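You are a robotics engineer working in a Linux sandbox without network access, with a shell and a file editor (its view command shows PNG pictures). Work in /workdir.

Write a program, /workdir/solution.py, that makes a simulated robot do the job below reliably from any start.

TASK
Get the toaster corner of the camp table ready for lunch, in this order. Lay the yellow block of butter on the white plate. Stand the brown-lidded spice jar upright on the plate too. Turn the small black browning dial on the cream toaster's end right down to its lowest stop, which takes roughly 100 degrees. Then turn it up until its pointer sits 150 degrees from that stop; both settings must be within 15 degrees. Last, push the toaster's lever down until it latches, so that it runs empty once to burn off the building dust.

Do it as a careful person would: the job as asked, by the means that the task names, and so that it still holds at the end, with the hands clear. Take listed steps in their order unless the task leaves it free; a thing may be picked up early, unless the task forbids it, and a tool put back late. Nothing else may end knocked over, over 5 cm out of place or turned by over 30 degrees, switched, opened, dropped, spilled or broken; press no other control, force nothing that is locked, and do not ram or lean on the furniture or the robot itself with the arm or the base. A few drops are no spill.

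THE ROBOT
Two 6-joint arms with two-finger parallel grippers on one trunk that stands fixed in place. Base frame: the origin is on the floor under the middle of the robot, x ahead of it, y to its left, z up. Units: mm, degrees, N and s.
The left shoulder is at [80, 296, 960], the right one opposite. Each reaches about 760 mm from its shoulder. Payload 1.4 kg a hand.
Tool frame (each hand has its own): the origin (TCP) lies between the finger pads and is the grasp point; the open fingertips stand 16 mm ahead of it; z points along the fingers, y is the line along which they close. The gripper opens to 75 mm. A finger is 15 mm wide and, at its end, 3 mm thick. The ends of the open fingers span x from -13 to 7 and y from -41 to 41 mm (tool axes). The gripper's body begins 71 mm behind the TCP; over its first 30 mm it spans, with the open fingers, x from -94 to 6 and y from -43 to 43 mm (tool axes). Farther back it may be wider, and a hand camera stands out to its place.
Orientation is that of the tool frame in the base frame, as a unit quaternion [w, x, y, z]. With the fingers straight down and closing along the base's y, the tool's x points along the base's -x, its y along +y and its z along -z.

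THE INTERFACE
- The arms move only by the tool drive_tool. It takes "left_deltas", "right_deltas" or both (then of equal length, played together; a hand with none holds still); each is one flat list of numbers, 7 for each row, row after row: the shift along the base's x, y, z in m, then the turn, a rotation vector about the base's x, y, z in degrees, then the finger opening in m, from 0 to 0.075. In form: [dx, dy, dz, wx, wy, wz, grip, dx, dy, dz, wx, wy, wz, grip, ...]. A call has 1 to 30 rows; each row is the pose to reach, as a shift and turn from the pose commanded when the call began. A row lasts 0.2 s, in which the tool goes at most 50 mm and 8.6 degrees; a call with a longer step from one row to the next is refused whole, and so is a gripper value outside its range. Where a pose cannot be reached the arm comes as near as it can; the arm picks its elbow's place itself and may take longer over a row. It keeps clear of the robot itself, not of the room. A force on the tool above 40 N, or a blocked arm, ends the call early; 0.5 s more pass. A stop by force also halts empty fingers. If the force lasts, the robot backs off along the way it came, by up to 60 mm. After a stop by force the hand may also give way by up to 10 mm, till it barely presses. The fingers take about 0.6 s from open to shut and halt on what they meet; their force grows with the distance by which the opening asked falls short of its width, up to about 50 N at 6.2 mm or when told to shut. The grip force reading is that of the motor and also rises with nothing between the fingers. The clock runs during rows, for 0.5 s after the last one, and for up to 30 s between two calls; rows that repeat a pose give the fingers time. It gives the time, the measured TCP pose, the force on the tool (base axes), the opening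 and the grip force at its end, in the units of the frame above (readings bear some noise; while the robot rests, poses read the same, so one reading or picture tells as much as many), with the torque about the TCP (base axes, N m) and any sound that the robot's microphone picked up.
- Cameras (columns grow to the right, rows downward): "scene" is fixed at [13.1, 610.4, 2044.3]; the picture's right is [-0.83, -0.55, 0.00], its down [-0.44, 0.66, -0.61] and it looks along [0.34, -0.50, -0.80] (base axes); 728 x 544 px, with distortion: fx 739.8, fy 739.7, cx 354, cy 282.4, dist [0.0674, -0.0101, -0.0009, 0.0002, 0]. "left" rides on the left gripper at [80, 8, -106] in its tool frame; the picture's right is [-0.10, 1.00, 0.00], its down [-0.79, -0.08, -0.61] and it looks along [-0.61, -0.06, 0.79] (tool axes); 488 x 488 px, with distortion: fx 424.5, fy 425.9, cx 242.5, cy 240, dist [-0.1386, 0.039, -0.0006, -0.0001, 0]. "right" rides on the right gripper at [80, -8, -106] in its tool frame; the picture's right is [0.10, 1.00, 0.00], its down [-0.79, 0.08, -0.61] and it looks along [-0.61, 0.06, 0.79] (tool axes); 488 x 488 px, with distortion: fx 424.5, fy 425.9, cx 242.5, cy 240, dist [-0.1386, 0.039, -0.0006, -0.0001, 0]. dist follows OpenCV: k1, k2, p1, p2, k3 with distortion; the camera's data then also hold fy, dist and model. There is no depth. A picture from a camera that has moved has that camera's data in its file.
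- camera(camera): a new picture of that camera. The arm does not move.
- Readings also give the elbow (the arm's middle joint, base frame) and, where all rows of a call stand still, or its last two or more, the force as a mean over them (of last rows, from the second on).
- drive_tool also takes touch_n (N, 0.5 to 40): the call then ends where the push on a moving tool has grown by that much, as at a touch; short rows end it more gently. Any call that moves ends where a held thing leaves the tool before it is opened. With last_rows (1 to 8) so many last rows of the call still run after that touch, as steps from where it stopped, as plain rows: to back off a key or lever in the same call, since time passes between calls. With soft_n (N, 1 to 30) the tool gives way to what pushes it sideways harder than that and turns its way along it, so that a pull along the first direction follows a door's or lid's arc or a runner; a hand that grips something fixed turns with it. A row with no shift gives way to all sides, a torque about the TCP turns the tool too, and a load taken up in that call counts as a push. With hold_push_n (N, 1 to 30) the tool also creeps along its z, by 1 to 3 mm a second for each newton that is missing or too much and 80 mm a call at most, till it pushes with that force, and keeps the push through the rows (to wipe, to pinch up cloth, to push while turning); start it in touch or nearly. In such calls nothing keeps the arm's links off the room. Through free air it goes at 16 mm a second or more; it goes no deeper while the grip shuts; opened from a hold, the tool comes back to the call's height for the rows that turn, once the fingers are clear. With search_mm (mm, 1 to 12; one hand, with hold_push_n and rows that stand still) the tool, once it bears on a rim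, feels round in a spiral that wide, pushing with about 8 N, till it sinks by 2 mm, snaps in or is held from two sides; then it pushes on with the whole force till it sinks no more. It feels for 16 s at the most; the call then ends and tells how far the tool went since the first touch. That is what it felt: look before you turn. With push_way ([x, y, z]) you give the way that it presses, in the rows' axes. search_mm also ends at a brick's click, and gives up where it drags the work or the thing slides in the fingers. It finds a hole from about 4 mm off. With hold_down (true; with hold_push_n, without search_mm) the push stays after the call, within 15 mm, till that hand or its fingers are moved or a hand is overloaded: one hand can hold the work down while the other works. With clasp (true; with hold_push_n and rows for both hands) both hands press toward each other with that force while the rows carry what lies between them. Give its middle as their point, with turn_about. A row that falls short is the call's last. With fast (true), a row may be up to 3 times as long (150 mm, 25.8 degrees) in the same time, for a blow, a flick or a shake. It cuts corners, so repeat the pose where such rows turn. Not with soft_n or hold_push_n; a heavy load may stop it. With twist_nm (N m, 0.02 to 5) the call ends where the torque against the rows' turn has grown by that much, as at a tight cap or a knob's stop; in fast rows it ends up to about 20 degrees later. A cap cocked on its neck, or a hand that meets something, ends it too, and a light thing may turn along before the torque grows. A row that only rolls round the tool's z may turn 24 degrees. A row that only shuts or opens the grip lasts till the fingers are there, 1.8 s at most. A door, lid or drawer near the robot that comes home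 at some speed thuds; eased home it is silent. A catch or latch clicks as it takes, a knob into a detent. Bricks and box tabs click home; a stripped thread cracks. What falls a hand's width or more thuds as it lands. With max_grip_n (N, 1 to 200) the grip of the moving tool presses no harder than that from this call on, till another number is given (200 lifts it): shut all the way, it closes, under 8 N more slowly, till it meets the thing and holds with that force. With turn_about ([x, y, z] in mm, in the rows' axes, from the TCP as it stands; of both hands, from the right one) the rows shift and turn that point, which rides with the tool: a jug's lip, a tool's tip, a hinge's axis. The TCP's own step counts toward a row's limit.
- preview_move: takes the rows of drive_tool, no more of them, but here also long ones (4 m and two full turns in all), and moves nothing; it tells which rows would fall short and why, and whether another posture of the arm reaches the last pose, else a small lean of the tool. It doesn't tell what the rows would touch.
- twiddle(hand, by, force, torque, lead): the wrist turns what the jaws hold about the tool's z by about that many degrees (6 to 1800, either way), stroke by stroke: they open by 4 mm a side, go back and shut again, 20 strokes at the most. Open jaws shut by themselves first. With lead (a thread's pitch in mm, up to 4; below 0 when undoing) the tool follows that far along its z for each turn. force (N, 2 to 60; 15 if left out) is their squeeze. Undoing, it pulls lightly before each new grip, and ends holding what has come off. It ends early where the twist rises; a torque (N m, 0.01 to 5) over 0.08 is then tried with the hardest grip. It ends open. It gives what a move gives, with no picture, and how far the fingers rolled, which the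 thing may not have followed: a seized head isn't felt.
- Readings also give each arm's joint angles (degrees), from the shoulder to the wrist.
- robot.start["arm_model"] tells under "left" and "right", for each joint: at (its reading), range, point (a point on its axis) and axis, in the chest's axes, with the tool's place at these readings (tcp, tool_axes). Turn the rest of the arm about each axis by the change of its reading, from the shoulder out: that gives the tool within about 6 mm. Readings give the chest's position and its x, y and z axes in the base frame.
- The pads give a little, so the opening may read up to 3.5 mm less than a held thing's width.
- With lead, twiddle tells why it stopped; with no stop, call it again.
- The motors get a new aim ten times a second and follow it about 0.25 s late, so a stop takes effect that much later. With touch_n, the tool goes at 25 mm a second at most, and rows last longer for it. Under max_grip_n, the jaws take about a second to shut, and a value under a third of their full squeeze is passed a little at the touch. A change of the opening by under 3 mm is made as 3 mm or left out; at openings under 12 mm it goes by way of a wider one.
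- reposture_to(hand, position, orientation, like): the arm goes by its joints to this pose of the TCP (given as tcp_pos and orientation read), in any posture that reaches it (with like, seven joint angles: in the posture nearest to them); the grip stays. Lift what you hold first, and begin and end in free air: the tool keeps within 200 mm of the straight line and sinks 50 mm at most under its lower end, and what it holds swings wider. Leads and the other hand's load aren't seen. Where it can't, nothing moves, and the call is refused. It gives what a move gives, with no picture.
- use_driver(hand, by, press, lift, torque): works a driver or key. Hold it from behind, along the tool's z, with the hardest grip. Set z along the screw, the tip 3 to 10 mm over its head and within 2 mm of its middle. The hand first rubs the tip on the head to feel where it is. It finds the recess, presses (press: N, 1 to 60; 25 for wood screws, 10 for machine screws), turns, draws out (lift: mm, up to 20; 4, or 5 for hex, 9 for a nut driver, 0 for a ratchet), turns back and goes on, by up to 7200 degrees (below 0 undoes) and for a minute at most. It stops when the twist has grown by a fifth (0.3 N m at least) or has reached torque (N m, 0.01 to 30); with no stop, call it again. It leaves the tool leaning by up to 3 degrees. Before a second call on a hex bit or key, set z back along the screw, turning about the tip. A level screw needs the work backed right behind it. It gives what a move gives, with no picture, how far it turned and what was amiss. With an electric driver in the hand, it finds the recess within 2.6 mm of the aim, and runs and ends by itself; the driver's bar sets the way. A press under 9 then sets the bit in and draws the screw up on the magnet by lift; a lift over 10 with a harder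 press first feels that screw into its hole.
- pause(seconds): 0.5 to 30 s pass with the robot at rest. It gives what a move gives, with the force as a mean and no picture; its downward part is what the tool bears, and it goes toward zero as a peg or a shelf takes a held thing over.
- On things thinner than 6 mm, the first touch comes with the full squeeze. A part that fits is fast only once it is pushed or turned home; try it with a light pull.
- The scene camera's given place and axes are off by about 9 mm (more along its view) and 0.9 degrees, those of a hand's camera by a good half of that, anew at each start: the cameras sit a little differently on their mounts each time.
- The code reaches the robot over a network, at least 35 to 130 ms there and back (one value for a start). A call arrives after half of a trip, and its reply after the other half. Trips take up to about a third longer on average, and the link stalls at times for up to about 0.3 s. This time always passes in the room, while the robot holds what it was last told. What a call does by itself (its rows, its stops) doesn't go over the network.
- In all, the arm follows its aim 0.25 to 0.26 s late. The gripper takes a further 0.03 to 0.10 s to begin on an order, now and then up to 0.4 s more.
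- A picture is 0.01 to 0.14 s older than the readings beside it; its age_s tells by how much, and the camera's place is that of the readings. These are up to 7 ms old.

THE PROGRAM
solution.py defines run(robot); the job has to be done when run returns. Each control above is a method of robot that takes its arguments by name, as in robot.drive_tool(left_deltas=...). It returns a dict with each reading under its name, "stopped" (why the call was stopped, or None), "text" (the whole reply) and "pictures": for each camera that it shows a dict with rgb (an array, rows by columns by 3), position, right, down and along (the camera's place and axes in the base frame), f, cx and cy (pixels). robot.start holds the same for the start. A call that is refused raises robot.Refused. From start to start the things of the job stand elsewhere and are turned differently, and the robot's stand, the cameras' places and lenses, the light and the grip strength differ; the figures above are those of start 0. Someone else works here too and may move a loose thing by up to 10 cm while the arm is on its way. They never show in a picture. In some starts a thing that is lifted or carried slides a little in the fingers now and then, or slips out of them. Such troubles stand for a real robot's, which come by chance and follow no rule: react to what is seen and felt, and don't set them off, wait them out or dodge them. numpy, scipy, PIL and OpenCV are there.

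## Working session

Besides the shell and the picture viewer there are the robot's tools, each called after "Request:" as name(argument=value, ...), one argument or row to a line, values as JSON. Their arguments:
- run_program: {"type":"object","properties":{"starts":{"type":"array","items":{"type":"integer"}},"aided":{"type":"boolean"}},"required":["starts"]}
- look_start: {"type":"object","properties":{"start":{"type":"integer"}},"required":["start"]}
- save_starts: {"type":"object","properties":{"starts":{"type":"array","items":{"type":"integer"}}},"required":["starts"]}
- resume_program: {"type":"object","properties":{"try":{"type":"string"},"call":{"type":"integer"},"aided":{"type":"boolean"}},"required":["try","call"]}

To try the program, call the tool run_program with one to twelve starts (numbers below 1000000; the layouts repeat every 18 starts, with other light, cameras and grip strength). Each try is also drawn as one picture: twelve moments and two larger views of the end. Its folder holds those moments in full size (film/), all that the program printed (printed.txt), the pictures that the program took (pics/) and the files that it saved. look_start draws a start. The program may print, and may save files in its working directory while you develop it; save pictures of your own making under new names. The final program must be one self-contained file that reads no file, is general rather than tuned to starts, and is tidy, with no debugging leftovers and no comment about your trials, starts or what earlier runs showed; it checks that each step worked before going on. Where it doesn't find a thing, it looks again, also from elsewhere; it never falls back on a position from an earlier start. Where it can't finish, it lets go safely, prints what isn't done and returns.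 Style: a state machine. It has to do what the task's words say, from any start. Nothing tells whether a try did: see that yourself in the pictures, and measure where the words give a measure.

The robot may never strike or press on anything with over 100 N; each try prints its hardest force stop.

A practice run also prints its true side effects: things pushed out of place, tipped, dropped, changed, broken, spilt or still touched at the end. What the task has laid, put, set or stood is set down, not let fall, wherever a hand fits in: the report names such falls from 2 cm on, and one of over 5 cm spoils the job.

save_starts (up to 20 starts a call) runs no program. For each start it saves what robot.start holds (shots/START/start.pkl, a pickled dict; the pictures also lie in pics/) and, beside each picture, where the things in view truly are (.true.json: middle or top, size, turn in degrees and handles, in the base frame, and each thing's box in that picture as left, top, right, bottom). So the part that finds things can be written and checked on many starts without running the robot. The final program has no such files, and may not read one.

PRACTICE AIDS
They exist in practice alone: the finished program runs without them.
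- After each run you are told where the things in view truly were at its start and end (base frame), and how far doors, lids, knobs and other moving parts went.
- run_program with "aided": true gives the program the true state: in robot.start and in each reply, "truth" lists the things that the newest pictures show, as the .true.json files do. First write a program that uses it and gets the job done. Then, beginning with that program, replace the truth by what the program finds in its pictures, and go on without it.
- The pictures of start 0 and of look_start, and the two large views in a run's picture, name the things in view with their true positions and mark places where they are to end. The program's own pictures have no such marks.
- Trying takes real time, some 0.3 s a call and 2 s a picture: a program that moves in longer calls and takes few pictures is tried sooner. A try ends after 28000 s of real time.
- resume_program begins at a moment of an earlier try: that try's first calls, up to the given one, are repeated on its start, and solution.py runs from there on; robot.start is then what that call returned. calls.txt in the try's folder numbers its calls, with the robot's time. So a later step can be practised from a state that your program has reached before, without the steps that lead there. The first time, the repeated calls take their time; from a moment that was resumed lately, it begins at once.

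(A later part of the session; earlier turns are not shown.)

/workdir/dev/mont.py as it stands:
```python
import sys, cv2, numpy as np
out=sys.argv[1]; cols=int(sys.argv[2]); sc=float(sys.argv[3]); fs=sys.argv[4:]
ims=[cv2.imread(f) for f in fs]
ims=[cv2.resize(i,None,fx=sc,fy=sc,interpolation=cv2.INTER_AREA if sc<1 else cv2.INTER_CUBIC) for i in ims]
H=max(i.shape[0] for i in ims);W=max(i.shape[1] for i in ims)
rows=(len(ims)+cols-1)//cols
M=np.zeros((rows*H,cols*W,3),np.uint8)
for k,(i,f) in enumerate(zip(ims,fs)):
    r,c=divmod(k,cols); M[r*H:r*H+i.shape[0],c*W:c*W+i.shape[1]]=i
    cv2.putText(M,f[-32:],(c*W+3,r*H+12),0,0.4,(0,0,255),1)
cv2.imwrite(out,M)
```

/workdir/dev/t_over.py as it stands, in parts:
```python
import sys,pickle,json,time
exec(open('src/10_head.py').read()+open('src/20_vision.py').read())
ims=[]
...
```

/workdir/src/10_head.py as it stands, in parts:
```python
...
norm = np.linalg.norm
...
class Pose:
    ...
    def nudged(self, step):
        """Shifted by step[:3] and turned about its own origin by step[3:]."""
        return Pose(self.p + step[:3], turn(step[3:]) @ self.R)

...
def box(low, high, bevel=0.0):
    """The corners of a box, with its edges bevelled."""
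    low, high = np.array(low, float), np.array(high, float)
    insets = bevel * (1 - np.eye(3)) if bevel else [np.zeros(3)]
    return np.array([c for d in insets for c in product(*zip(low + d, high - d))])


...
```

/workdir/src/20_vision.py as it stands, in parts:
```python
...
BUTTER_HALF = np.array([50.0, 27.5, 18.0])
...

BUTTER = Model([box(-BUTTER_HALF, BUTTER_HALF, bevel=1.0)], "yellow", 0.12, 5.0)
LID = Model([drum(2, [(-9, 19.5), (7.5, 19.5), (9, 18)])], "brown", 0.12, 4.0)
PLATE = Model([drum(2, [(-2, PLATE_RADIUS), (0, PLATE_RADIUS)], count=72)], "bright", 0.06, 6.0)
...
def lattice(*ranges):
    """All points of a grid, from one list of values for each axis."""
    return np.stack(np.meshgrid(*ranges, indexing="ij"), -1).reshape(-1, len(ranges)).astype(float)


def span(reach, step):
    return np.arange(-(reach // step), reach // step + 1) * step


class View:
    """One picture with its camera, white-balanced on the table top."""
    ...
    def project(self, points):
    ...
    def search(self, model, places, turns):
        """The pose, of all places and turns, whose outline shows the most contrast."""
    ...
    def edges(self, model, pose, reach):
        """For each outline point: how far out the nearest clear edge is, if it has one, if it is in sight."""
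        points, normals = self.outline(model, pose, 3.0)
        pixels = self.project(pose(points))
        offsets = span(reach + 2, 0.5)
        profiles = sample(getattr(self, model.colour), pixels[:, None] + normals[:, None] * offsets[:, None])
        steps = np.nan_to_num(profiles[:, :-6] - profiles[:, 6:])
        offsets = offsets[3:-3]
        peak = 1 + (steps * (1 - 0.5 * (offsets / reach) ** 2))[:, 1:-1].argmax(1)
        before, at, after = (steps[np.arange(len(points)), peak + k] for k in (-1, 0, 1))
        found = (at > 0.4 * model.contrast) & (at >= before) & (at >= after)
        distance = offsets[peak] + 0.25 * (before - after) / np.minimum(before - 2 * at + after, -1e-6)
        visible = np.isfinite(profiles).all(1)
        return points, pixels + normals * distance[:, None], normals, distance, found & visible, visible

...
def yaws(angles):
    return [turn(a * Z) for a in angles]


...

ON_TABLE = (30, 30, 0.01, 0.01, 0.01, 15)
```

View /workdir/dev/v.png

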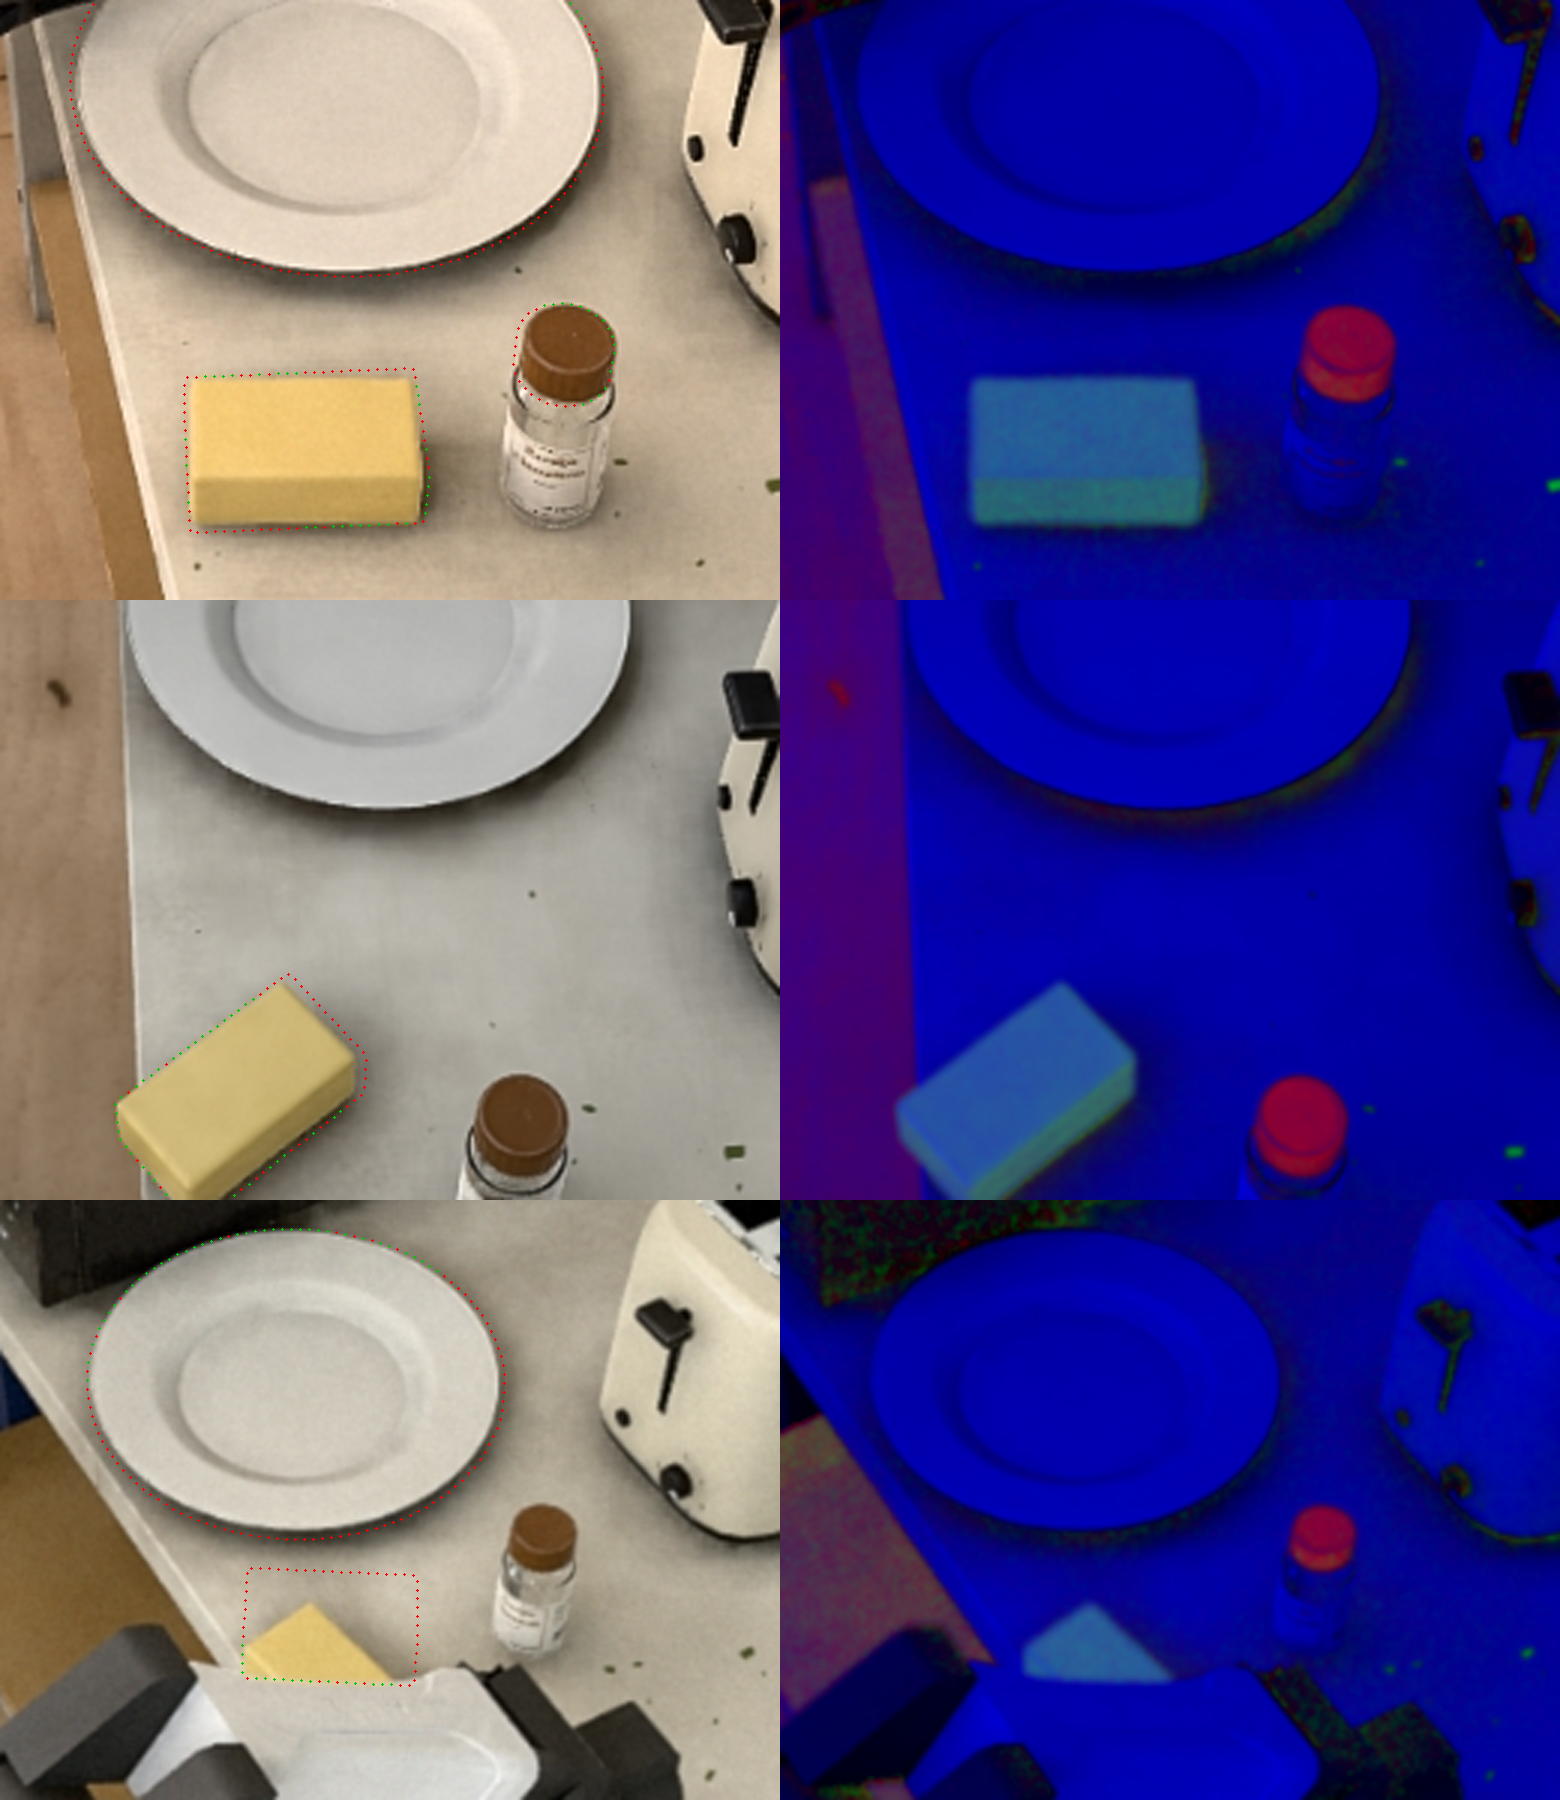

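```bash
cd /workdir; python3 - <<'E'
import json,pickle,numpy as np
for s in range(18):
    T={t['name']:t for t in json.load(open(f'shots/{s}/pics/000_scene.true.json'))['things']}
    d=pickle.load(open(f'shots/{s}/start.pkl','rb'))['pictures']['scene']
    print(s,[ (n,T[n].get('size')) for n in ['butter','lid','dinner plate']],np.round(d['position']),round(d['f']),np.round(d['dist'],3))
print(T['butter'],T['lid'],T['dinner plate'])
print([ (t['name']) for t in T.values()])
E
```

```text
0 [('butter', [100.0, 55.0, 36.0]), ('lid', [39.0, 39.0, 18.0]), ('dinner plate', [270.0, 266.0, 25.0])] [  13.  610. 2044.] 740 [ 0.067 -0.01  -0.001  0.     0.   ]
1 [('butter', [100.0, 55.0, 36.0]), ('lid', [39.0, 39.0, 18.0]), ('dinner plate', [270.0, 266.0, 25.0])] [   7. -641. 2023.] 740 [ 0.067 -0.01  -0.001  0.     0.   ]
2 [('butter', [100.0, 55.0, 36.0]), ('lid', [39.0, 39.0, 18.0]), ('dinner plate', [270.0, 266.0, 25.0])] [ 256.  556. 1780.] 740 [ 0.067 -0.01  -0.001  0.     0.   ]
3 [('butter', [100.0, 55.0, 36.0]), ('lid', [39.0, 39.0, 18.0]), ('dinner plate', [270.0, 266.0, 25.0])] [ 560. -505. 1855.] 740 [ 0.067 -0.01  -0.001  0.     0.   ]
4 [('butter', [100.0, 55.0, 36.0]), ('lid', [39.0, 39.0, 18.0]), ('dinner plate', [270.0, 266.0, 25.0])] [ 282. -591. 1689.] 740 [ 0.067 -0.01  -0.001  0.     0.   ]
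5 [('butter', [100.0, 55.0, 36.0]), ('lid', [39.0, 39.0, 18.0]), ('dinner plate', [270.0, 266.0, 25.0])] [ 478.  483. 1797.] 740 [ 0.067 -0.01  -0.001  0.     0.   ]
6 [('butter', [100.0, 55.0, 36.0]), ('lid', [39.0, 39.0, 18.0]), ('dinner plate', [270.0, 266.0, 25.0])] [ 131. -680. 2044.] 740 [ 0.067 -0.01  -0.001  0.     0.   ]
7 [('butter', [100.0, 55.0, 36.0]), ('lid', [39.0, 39.0, 18.0]), ('dinner plate', [270.0, 266.0, 25.0])] [ 223. -656. 1623.] 738 [ 0.067 -0.01  -0.001  0.     0.   ]
8 [('butter', [100.0, 55.0, 36.0]), ('lid', [39.0, 39.0, 18.0]), ('dinner plate', [270.0, 266.0, 25.0])] [ 789.  543. 1771.] 740 [ 0.067 -0.01  -0.001  0.     0.   ]
9 [('butter', [100.0, 55.0, 36.0]), ('lid', [39.0, 39.0, 18.0]), ('dinner plate', [270.0, 266.0, 25.0])] [ 342. -611. 1816.] 740 [ 0.067 -0.01  -0.001  0.     0.   ]
10 [('butter', [100.0, 55.0, 36.0]), ('lid', [39.0, 39.0, 18.0]), ('dinner plate', [270.0, 266.0, 25.0])] [ 153.  578. 1628.] 557 [ 0.067 -0.01  -0.001  0.     0.   ]
11 [('butter', [100.0, 55.0, 36.0]), ('lid', [39.0, 39.0, 18.0]), ('dinner plate', [270.0, 266.0, 25.0])] [ 330.  509. 1794.] 740 [ 0.067 -0.01  -0.001  0.     0.   ]
12 [('butter', [100.0, 55.0, 36.0]), ('lid', [39.0, 39.0, 18.0]), ('dinner plate', [270.0, 266.0, 25.0])] [  34. -560. 2095.] 740 [ 0.067 -0.01  -0.001  0.     0.   ]
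13 [('butter', [100.0, 55.0, 36.0]), ('lid', [39.0, 39.0, 18.0]), ('dinner plate', [270.0, 266.0, 25.0])] [  98.  550. 1702.] 551 [ 0.067 -0.01  -0.001  0.     0.   ]
14 [('butter', [100.0, 55.0, 36.0]), ('lid', [39.0, 39.0, 18.0]), ('dinner plate', [270.0, 266.0, 25.0])] [ 153. -696. 1695.] 740 [ 0.067 -0.01  -0.001  0.     0.   ]
15 [('butter', [100.0, 55.0, 36.0]), ('lid', [39.0, 39.0, 18.0]), ('dinner plate', [270.0, 266.0, 25.0])] [ -25. -715. 1957.] 740 [ 0.067 -0.01  -0.001  0.     0.   ]
16 [('butter', [100.0, 55.0, 36.0]), ('lid', [39.0, 39.0, 18.0]), ('dinner plate', [270.0, 266.0, 25.0])] [ 292. -670. 1608.] 740 [ 0.067 -0.01  -0.001  0.     0.   ]
17 [('butter', [100.0, 55.0, 36.0]), ('lid', [39.0, 39.0, 18.0]), ('dinner plate', [270.0, 266.0, 25.0])] [ 444. -632. 1707.] 740 [ 0.067 -0.01  -0.001  0.     0.   ]
{'name': 'butter', 'centre': [542.0, 11.0, 898.0], 'size': [100.0, 55.0, 36.0], 'yaw': -139.0, 'tilt': 0, 'foot_top_z': [880.0, 916.0], 'box': [358, 354, 436, 429]} {'name': 'lid', 'centre': [426.0, -117.0, 974.0], 'size': [39.0, 39.0, 18.0], 'yaw': -4.0, 'tilt': 0, 'foot_top_z': [965.0, 983.0], 'box': [294, 421, 328, 458]} {'name': 'dinner plate', 'centre': [510.0, 230.0, 892.0], 'size': [270.0, 266.0, 25.0], 'yaw': 180.0, 'tilt': 0, 'foot_top_z': [880.0, 905.0], 'box': [277, 225, 449, 343]}
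['butter', 'dinner plate', 'spice jar', 'toaster browning dial', 'toaster lever', 'microwave timer dial', 'lid', 'microwave power dial', 'microwave door', 'slice of bread', 'toaster cancel button']
```

```bash
cd /workdir; cat > dev/t_size.py <<'E'
import sys,pickle,json,time
exec(open('src/10_head.py').read()+open('src/20_vision.py').read())
np.set_printoptions(precision=2,suppress=True,linewidth=200)
for s in range(18):
    d=pickle.load(open(f'shots/{s}/start.pkl','rb')); v=View(d['pictures']['scene'])
    T={t['name']:t for t in json.load(open(f'shots/{s}/pics/000_scene.true.json'))['things']}
    out=[]
    for n,m,tr,yaw in [('butter',BUTTER,T['butter']['centre'],T['butter']['yaw']),('lid',LID,T['lid']['centre'],0),('plate',PLATE,T['dinner plate']['centre'][:2]+[905],0)]:
        p=v.search(m,np.array(tr)+lattice(span(45,2),span(45,2),[0]),yaws([yaw]))
        if p is None: out.append(n+' none'); continue
        for it in range(3):
            pts,tg,nn,dist,f,vis=v.edges(m,p,6.)
            if f.sum()<8: break
            def res(z): return ((v.project(p.nudged(np.r_[z[:2],0,0,0,z[2]])(pts[f]))-tg[f])*nn[f]).sum(1)+z[3]
            r=least_squares(res,np.zeros(4)+.1,loss='cauchy',f_scale=.5); p=p.nudged(np.r_[r.x[:2],0,0,0,r.x[2] if n=='butter' else 0])
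        sc=v.focal[0]/norm(p.p-v.camera.p)
        out.append(f'{n} {(p.p-tr)[:2]} f{f.mean():.2f} grow {r.x[3]:.2f}px {r.x[3]/sc:.2f}mm res {np.median(abs(r.fun)):.2f}')
    print(s,' | '.join(out))
E
python3 dev/t_size.py
```

```text
0 butter [6.55 1.35] f0.91 grow -0.29px -0.56mm res 0.22 | lid [6.91 0.64] f1.00 grow -0.56px -1.07mm res 0.10 | plate [7.02 1.23] f0.49 grow 0.44px 0.78mm res 0.12
1 butter [-17.11 -31.45] f0.89 grow -0.48px -0.87mm res 0.45 | lid [-14.52 -28.3 ] f0.81 grow -0.94px -1.58mm res 0.08 | plate [-14.29 -34.15] f0.81 grow -1.18px -2.29mm res 0.27
2 butter [-12.91 -11.41] f0.82 grow -1.07px -1.55mm res 0.13 | lid [-10.63 -11.32] f0.83 grow -0.70px -1.04mm res 0.10 | plate [-15.04 -13.09] f0.47 grow -0.93px -1.22mm res 0.12
3 butter [1.79 2.02] f0.99 grow -0.21px -0.30mm res 0.32 | lid [ 3.19 -0.04] f0.97 grow -0.74px -0.95mm res 0.19 | plate [0.51 2.86] f0.96 grow 0.46px 0.75mm res 0.13
4 butter [6.28 2.62] f0.72 grow -1.29px -1.71mm res 0.23 | lid [2.53 3.24] f0.89 grow -1.11px -1.39mm res 0.10 | plate [ 5.55 -2.03] f0.81 grow -1.69px -2.57mm res 0.31
5 butter [10.23 11.55] f0.88 grow -0.10px -0.14mm res 0.29 | lid [8.91 9.08] f0.93 grow -0.42px -0.62mm res 0.12 | plate [10.39 13.45] f0.56 grow 1.92px 2.48mm res 0.16
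6 butter [ 5.83 14.49] f0.93 grow -0.11px -0.20mm res 0.19 | lid [ 5.72 13.93] f0.92 grow -0.58px -0.97mm res 0.11 | plate [ 3.53 17.94] f0.88 grow 1.03px 2.01mm res 0.10
7 butter [-2.6  -8.38] f0.91 grow -0.83px -1.08mm res 0.19 | lid [-0.54 -4.81] f0.80 grow -0.70px -0.81mm res 0.22 | plate [-5.96 -9.81] f0.91 grow -0.25px -0.37mm res 0.49
8 butter [ 8.62 15.45] f0.82 grow -1.06px -1.53mm res 0.41 | lid [ 9.37 18.36] f0.93 grow -1.03px -1.51mm res 0.09 | plate [ 7.95 10.36] f0.40 grow -1.83px -2.37mm res 0.19
9 butter [ -7.55 -19.57] f0.81 grow -0.98px -1.35mm res 0.42 | lid [-11.31 -18.12] f0.75 grow -1.16px -1.46mm res 0.13 | plate [ -8.56 -27.67] f0.65 grow -2.12px -3.33mm res 0.13
10 butter [20.89 -5.28] f0.88 grow -0.46px -0.84mm res 0.21 | lid [22.68 -7.91] f1.00 grow -0.30px -0.59mm res 0.16 | plate [20.37 -3.8 ] f0.63 grow 0.99px 1.63mm res 0.26
11 butter [ 8.37 20.38] f0.79 grow -0.69px -1.03mm res 0.25 | lid [ 8.97 19.39] f0.90 grow -0.82px -1.16mm res 0.14 | plate [ 6.7  17.04] f0.76 grow -0.10px -0.13mm res 0.25
12 butter [-16.58  -3.08] f0.95 grow -0.41px -0.77mm res 0.28 | lid [-13.99  -2.42] f0.76 grow -0.86px -1.47mm res 0.17 | plate [-20.29  -1.62] f0.98 grow 0.09px 0.18mm res 0.16
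13 butter [ 4.37 -8.2 ] f0.89 grow 0.13px 0.25mm res 0.24 | lid [ 5.86 -9.06] f1.00 grow -0.41px -0.77mm res 0.11 | plate [ 3.96 -6.17] f0.58 grow 0.94px 1.64mm res 0.20
14 butter [  1.46 -14.35] f0.67 grow -0.74px -1.11mm res 0.22 | lid [  1.42 -12.54] f0.76 grow -0.75px -1.01mm res 0.19 | plate [  1.52 -16.45] f0.91 grow -0.58px -0.97mm res 0.20
15 butter [-13.69 -19.37] f0.32 grow -0.97px -1.69mm res 0.10 | lid [-19.26 -21.02] f0.72 grow -1.12px -1.91mm res 0.14 | plate [-15.62 -26.56] f0.87 grow -1.65px -3.20mm res 0.17
16 butter [30.26 -8.3 ] f0.62 grow -1.23px -1.55mm res 0.21 | lid [25.34 -8.48] f0.81 grow -1.06px -1.19mm res 0.16 | plate [ 36.19 -10.85] f0.87 grow -0.62px -0.91mm res 0.16
17 butter [-6.5  18.01] f0.88 grow 0.69px 0.98mm res 0.26 | lid [-8.35 15.83] f1.00 grow -0.47px -0.58mm res 0.10 | plate [-9.36 27.47] f0.76 grow 2.30px 3.72mm res 0.24
```

```bash
cd /workdir; python3 - <<'E'
s=open('src/20_vision.py').read()
old=s[s.index("        offsets = offsets[3:-3]\n"):s.index("        distance = offsets[peak]")]
new='''        offsets = offsets[3:-3]
        crests = (steps[:, 1:-1] >= np.maximum(steps[:, :-2], steps[:, 2:])) * steps[:, 1:-1]
        peak = 1 + (crests * (1 - 0.5 * (offsets[1:-1] / reach) ** 2)).argmax(1)
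        before, at, after = (steps[np.arange(len(points)), peak + k] for k in (-1, 0, 1))
        found = (at > 0.4 * model.contrast) & (at >= before) & (at >= after)
'''
s=s.replace(old,new)
s=s.replace("box(-BUTTER_HALF, BUTTER_HALF, bevel=1.0)","box(-BUTTER_HALF, BUTTER_HALF, bevel=2.2)")
s=s.replace("[(-9, 19.5), (7.5, 19.5), (9, 18)]","[(-8.5, 18.6), (7, 18.6), (8.5, 17.2)]")
s=s.replace("ON_TABLE = (30, 30, 0.01, 0.01, 0.01, 15)","ON_TABLE = (30, 30, 15, 0.5, 0.5, 15)")
open('src/20_vision.py','w').write(s)
E
sed -i 's/(p.p-tr)\[:2\]/(p.p-tr)/' dev/t_scene.py; python3 dev/t_scene.py $(seq 0 17); python3 dev/t_finger.py $(seq 0 17)
```

```text
0 butter [ 6.6  1.3 -0.2] q0.96/1.00 y-0 | lid [ 7.   0.6 -0.1] q1.00/1.00 | plate None q0.44/1.00 | toaster [   8.5    0.7 -124.9] q0.93/1.00 y-0.2 0.3
1 butter [-12.6 -26.7  -9.2] q0.98/1.00 y-1 | lid [-13.7 -27.1  -2.4] q1.00/1.00 | plate [ -8.  -23.3  -2.5] q0.92/1.00 | toaster [  -5.1  -20.7 -145.2] q0.95/1.00 y-0.7 0.3
2 butter [ -9.4 -22.5 -16.7] q1.00/1.00 y0 | lid [-10.2 -13.   -2. ] q1.00/1.00 | plate [-12.4 -16.4   4.2] q0.75/0.67 | toaster [  -8.8  -15.2 -135.6] q0.93/1.00 y0.5 0.3
3 butter [1.7 1.6 0.6] q0.96/1.00 y1 | lid [ 3.2 -0.6  1.2] q1.00/1.00 | plate [ 0.5 -0.4 17.4] q1.00/1.00 | toaster [  -0.7   -6.2 -113.5] q0.63/1.00 y0.2 0.3
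4 butter [ 10.4  16.2 -19.2] q0.99/1.00 y0 | lid [ 5.4  8.9 -7.7] q1.00/1.00 | plate [11.2 15.7 -5.8] q1.00/1.00 | toaster [   8.7   12.8 -139.3] q0.94/1.00 y0.2 0.3
5 butter [10.1 13.9  3.9] q0.97/1.00 y0 | lid [ 9.2 12.3  3.8] q1.00/1.00 | plate [10.3 19.  28.6] q0.92/0.70 | toaster [   9.5   16.3 -110.8] q0.93/0.89 y-0.2 0.4
6 butter [ 5.  13.1  2.7] q1.00/1.00 y1 | lid [ 6.1 14.7 -1.6] q1.00/1.00 | plate [-1.8  5.7 30.5] q0.95/1.00 | toaster [   3.3   12.4 -114.4] q0.96/1.00 y0.8 0.2
7 butter [ 0.4 -3.5 -6.5] q0.99/1.00 y2 | lid [-3.  -7.5  4.3] q1.00/1.00 | plate [-4.2 -5.8  8.9] q1.00/1.00 | toaster [   0.4   -2.  -126. ] q0.96/1.00 y1.4 0.3
8 butter [  1.8   3.8 -19. ] q1.00/1.00 y-0 | lid [ 6.9 13.7 -5.7] q1.00/1.00 | plate [4.5 8.1 3.1] q0.72/0.68 | toaster [  10.9   16.8 -125. ] q0.88/0.95 y0.0 0.3
9 butter [ -7.2 -10.6 -18.7] q0.99/1.00 y-1 | lid [-10.4 -15.8  -5.2] q1.00/1.00 | plate [ -5.8  -9.9 -10.2] q1.00/1.00 | toaster [ -10.1  -13.1 -140.5] q0.92/1.00 y-0.2 0.3
10 butter [22.2 -8.  -3. ] q1.00/1.00 y-0 | lid [22.6 -7.8  0. ] q1.00/1.00 | plate [16.7  0.7 20.9] q0.56/1.00 | toaster [  20.8   -1.8 -119.9] q0.98/1.00 y-0.3 0.2
11 butter [10.5 14.2 -9. ] q0.97/1.00 y1 | lid [ 9.1 17.7 -1.8] q1.00/1.00 | plate [ 6.7 16.6 12.6] q0.88/0.88 | toaster [   5.8   18.5 -123.8] q0.92/1.00 y0.3 0.3
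12 butter [-14.9  -0.8  -4.8] q1.00/1.00 y1 | lid [-13.2  -1.7  -2.1] q1.00/1.00 | plate [-21.7  -3.9  16.5] q1.00/1.00 | toaster [ -13.     3.8 -130.1] q0.96/1.00 y1.0 0.2
13 butter [ 2.3 -4.9  5.4] q1.00/1.00 y0 | lid [ 5.3 -8.4  0.8] q1.00/1.00 | plate [-0.3 -2.9 21.4] q0.60/1.00 | toaster [   2.6   -3.1 -117.3] q0.98/1.00 y-0.2 0.2
14 butter [ 4.3 -9.1 -6.1] q0.77/1.00 y-0 | lid [  2.4 -10.8  -2.2] q1.00/1.00 | plate [  2.4 -13.2  10.1] q0.99/1.00 | toaster [   7.2   -6.8 -130.8] q0.96/1.00 y0.2 0.3
15 butter None q0.33/1.00 | lid [-18.  -19.6  -2.4] q1.00/1.00 | plate [ -3.   -6.9 -12.6] q1.00/1.00 | toaster [  -3.8   -6.6 -153.5] q0.92/1.00 y-0.5 0.2
16 butter [ 36.    5.6 -17.4] q0.83/1.00 y-2 | lid [27.  -5.6 -4. ] q1.00/1.00 | plate [39.6 -1.8  4.3] q0.96/1.00 | toaster [  33.7   -7.3 -131.6] q0.91/0.92 y-0.9 0.3
17 butter [-9.1  2.4 20. ] q0.88/1.00 y1 | lid [-7.9  9.6  8.5] q1.00/1.00 | plate [-11.2   0.6  38. ] q0.96/1.00 | toaster [  -8.8    2.7 -103.2] q0.94/1.00 y0.2 0.4
1 [  2.69  -4.23   7.4  -22.93   6.25] 0.08134780516327533 mean [-7.77  3.9  -2.52  0.15  0.06  0.63] sd [0. 0. 0. 0. 0. 0.]
20 [  2.79  -4.21   7.72 -22.54   5.78] 0.12654479921007492 mean [-1.69  2.07 -1.34  0.31 -0.12  0.31] sd [4.41 3.72 4.42 0.29 0.28 0.32]
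0 left [-2.8   8.04 -4.41  0.13 -0.02 -0.08] 0.7
0 right [ 5.22  1.2   2.55 -0.11  0.01  0.1 ] 0.67
1 left [-2.54 -0.91  2.96 -0.06  0.04  0.07] 0.59
1 right [ 5.45  4.12 -2.64 -0.12  0.08  0.29] 0.67
2 left [ -3.18   0.38 -13.42  -0.04  -0.09   0.06] 0.42
2 right [-5.2   7.21  9.44  0.25 -0.04 -0.11] 0.56
3 left [-3.7  -1.79 -9.81  0.19 -0.06 -0.1 ] 0.4
3 right [-3.86  7.99  0.33  0.05  0.05  0.07] 0.68
4 left [ -8.05   1.77 -11.92   0.12  -0.11  -0.07] 0.38
4 right [ 2.52  6.15 -5.87  0.12 -0.02  0.01] 0.63
5 left [-3.68  0.52  8.01  0.01 -0.05 -0.15] 0.34
5 right [-4.24  0.93  1.64  0.02  0.01  0.12] 0.64
6 left [ 5.41  1.67 -7.95  0.   -0.02 -0.05] 0.58
6 right [-7.93  3.75 -2.33 -0.04 -0.06  0.19] 0.69
7 left [ -5.27   3.62 -10.31   0.1   -0.1   -0.09] 0.4
7 right [-4.68 -2.19  2.62  0.02 -0.01  0.16] 0.48
8 left [  0.58   2.39 -14.88   0.12  -0.14  -0.09] 0.37
8 right [-8.06  5.93 -6.07  0.13 -0.   -0.01] 0.57
9 left [ 1.55  1.26 -5.67 -0.18 -0.04  0.3 ] 0.35
9 right [ 2.91 -0.51 -6.77 -0.24  0.01  0.38] 0.68
10 left [ 0.85  0.26 -3.96 -0.03 -0.05  0.15] 0.58
10 right [-7.32  0.   -2.67 -0.06  0.05  0.14] 0.69
11 left [-10.3    2.92  -4.26   0.01  -0.1   -0.03] 0.41
11 right [ 3.4  -2.99  0.09  0.39 -0.05 -0.38] 0.52
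12 left [-3.92 -3.84  1.21  0.03 -0.02 -0.09] 0.51
12 right [-5.01 -1.02  2.38  0.27 -0.05 -0.15] 0.64
13 left [-9.27 -6.08 -3.    0.11 -0.01 -0.06] 0.53
13 right [ 3.66 -5.62 -2.18  0.02 -0.03 -0.06] 0.58
14 left [-0.77 -1.54  3.92  0.37  0.   -0.22] 0.52
14 right [-2.94  0.76  5.36  0.   -0.01  0.07] 0.68
15 left [ 5.   -5.   -5.6   0.04  0.06 -0.03] 0.51
15 right [-4.75  3.28 -1.72  0.18 -0.03 -0.15] 0.57
16 left [ 6.94  3.57 -8.4  -0.28  0.02  0.15] 0.49
16 right [-4.26 -1.    2.76 -0.04 -0.01  0.09] 0.58
17 left [ -4.91   2.07 -13.72  -0.1   -0.1    0.07] 0.42
17 right [-2.73 -3.45 -4.98  0.18 -0.07 -0.17] 0.56
20 [  2.81  -4.11   8.01 -22.31   5.57] 0.12409304185905895 mean [-1.78  2.1  -1.31  0.39  0.16  0.36] sd [4.41 3.76 4.42 0.33 0.27 0.35]
```

View /workdir/dev/v.png

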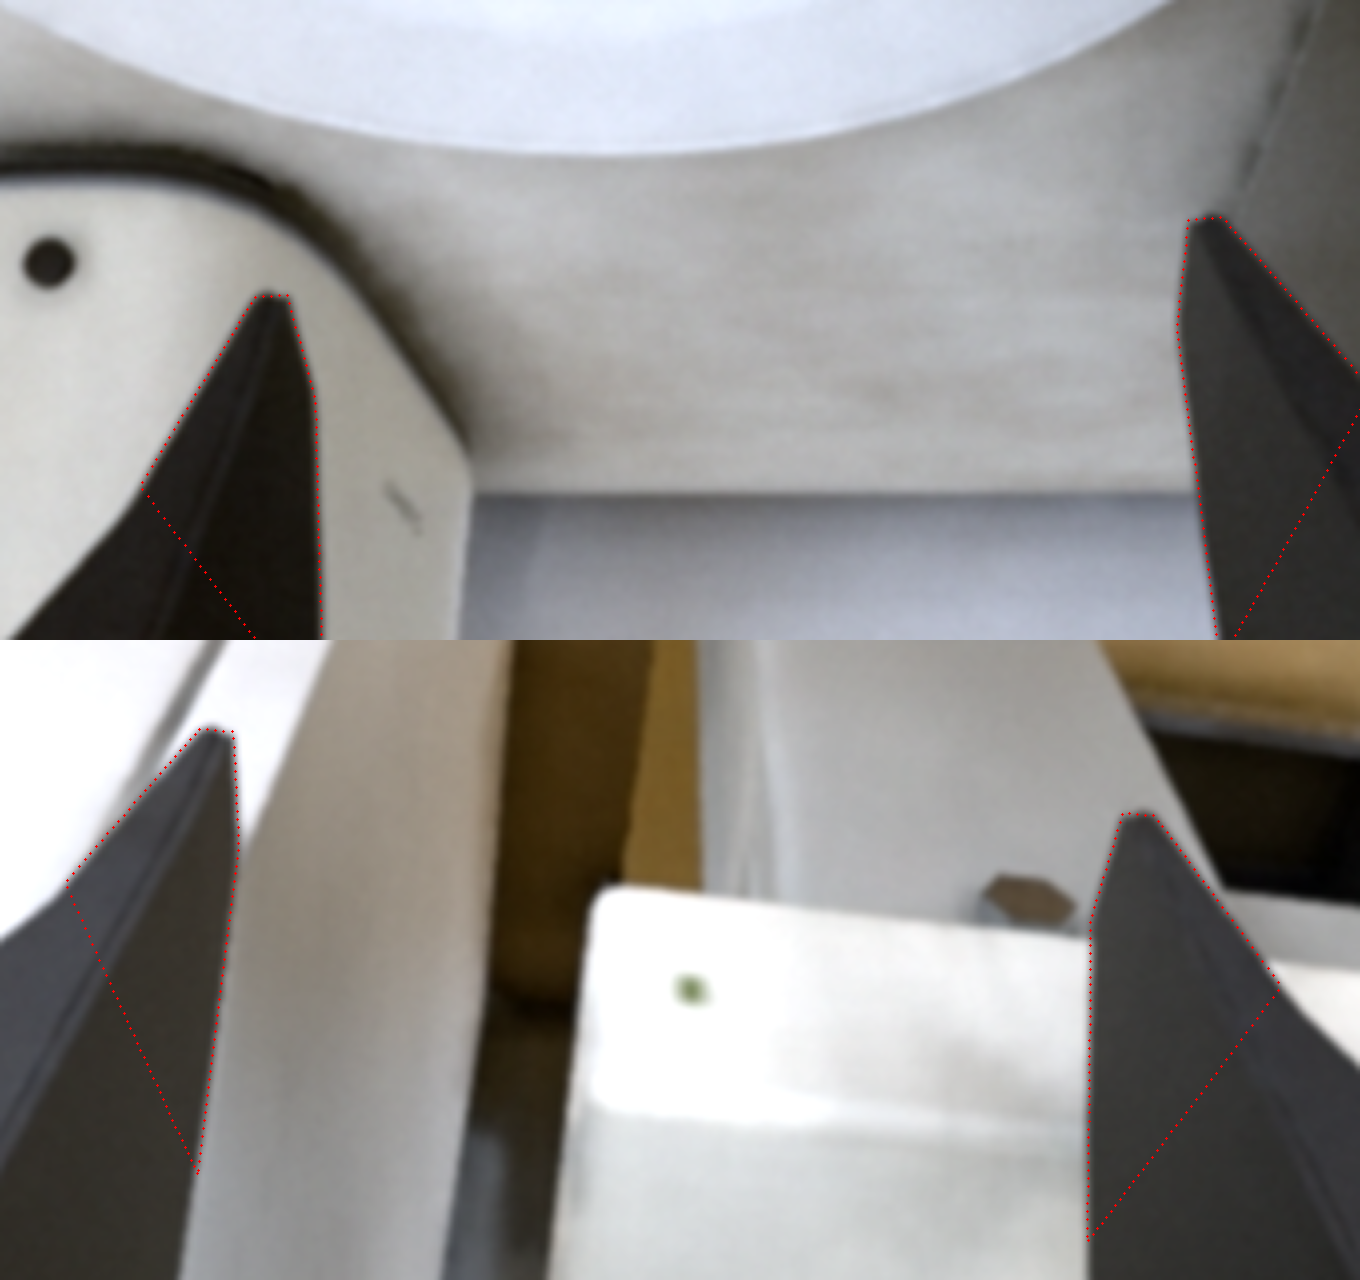

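```bash
cd /workdir; python3 dev/mont.py dev/v.png 2 1.0 shots/0/pics/000_scene.png shots/12/pics/000_scene.png shots/10/pics/000_scene.png shots/15/pics/000_scene.png; python3 - <<'E'
import json,pickle,numpy as np
for s in range(18):
    T={t['name']:t for t in json.load(open(f'shots/{s}/pics/000_scene.true.json'))['things']}
    d=np.array(T['toaster lever']['handles'][0])+[19,-30,0]
    print(s,d[:2],'butter',T['butter']['centre'][:2],T['butter']['yaw'],'jar',T['lid']['centre'][:2],'plate',T['dinner plate']['centre'][:2],[(n,(np.array(t['centre'])-[d[0],d[1],0]).tolist(),t.get('size')) for n,t in T.items() if 'centre' in t and n not in('butter','lid','dinner plate','spice jar') and 'toaster' not in n and 'microwave' not in n])
d=pickle.load(open('shots/0/start.pkl','rb')); print({k:v for k,v in d['pictures']['left'].items() if k!='rgb'}); print(d.keys())
E
```

```text
0 [621. -30.] butter [467.0, -68.0] -169.0 jar [463.0, -194.0] plate [460.0, 180.0] [('slice of bread', [-41.0, 511.0, 1157.0], None), ('green hand towel', [18.0, -492.0, 913.0], None)]
1 [671. -30.] butter [546.0, -80.0] -129.0 jar [443.0, -101.0] plate [498.0, 170.0] [('green hand towel', [18.0, -492.0, 913.0], None)]
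2 [671.  20.] butter [453.0, -17.0] -126.0 jar [451.0, -152.0] plate [510.0, 230.0] [('green hand towel', [18.0, -492.0, 913.0], None)]
3 [721.  20.] butter [570.0, 25.0] 102.0 jar [482.0, -154.0] plate [560.0, 230.0] []
4 [671.  20.] butter [439.0, -37.0] -13.0 jar [543.0, -68.0] plate [512.0, 184.0] []
5 [621. -80.] butter [435.0, -113.0] -56.0 jar [400.0, -242.0] plate [466.0, 120.0] [('slice of bread', [-83.0, 412.0, 1157.0], None), ('green hand towel', [18.0, -492.0, 913.0], None)]
6 [671. -30.] butter [493.0, -107.0] 67.0 jar [518.0, -208.0] plate [473.0, 115.0] [('green hand towel', [18.0, -492.0, 913.0], None)]
7 [721. -80.] butter [557.0, -110.0] 168.0 jar [596.0, -247.0] plate [568.0, 109.0] [('slice of bread', [-83.0, 409.0, 1157.0], None)]
8 [671.  20.] butter [472.0, 0.0] -153.0 jar [449.0, -130.0] plate [510.0, 230.0] [('green hand towel', [18.0, -492.0, 913.0], None)]
9 [621. -80.] butter [366.0, -152.0] 36.0 jar [482.0, -211.0] plate [460.0, 130.0] [('slice of bread', [-190.0, 651.0, 1157.0], None), ('green hand towel', [18.0, -492.0, 913.0], None)]
10 [671. -30.] butter [446.0, -58.0] -14.0 jar [547.0, -208.0] plate [472.0, 143.0] [('slice of bread', [-83.0, 444.0, 1157.0], None), ('green hand towel', [18.0, -492.0, 913.0], None)]
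11 [671.  20.] butter [538.0, -125.0] -29.0 jar [438.0, -139.0] plate [495.0, 162.0] [('green hand towel', [18.0, -492.0, 913.0], None)]
12 [721.  20.] butter [460.0, 10.0] -78.0 jar [490.0, -148.0] plate [560.0, 230.0] []
13 [721.  20.] butter [456.0, 5.0] 122.0 jar [583.0, -8.0] plate [524.0, 221.0] [('slice of bread', [-154.0, 511.0, 1157.0], None)]
14 [621.  20.] butter [466.0, 12.0] -13.0 jar [478.0, -73.0] plate [426.0, 234.0] [('slice of bread', [-13.0, 511.0, 1157.0], None), ('green hand towel', [18.0, -492.0, 913.0], None)]
15 [671. -80.] butter [399.0, -98.0] -81.0 jar [533.0, -110.0] plate [510.0, 130.0] [('slice of bread', [-138.0, 651.0, 1157.0], None)]
16 [671. -80.] butter [487.0, -97.0] 95.0 jar [537.0, -207.0] plate [500.0, 123.0] []
17 [671.  20.] butter [542.0, 11.0] -139.0 jar [426.0, -117.0] plate [510.0, 230.0] [('slice of bread', [-83.0, 398.0, 1157.0], None)]
{'position': array([ 270.6,  241.4, 1093.8]), 'right': array([ 0.1142,  0.9911, -0.068 ]), 'down': array([0.3873, 0.0187, 0.9218]), 'along': array([ 0.9149, -0.1316, -0.3818]), 'f': 424.5, 'cx': 242.5, 'cy': 240.0, 'fy': 425.9, 'dist': array([-1.386e-01,  3.900e-02, -6.000e-04, -1.000e-04,  0.000e+00]), 'model': 'radial', 'age_s': 0.039}
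dict_keys(['stopped', 'text', 'time', 'left_tcp_pos', 'left_orientation', 'left_wrist_force', 'left_ft_torque', 'left_opening', 'left_finger_force', 'left_joint angles', 'left_elbow', 'right_tcp_pos', 'right_orientation', 'right_wrist_force', 'right_ft_torque', 'right_opening', 'right_finger_force', 'right_joint angles', 'right_elbow', 'chest position', 'chest axes', 'pictures', 'arm_model'])
```

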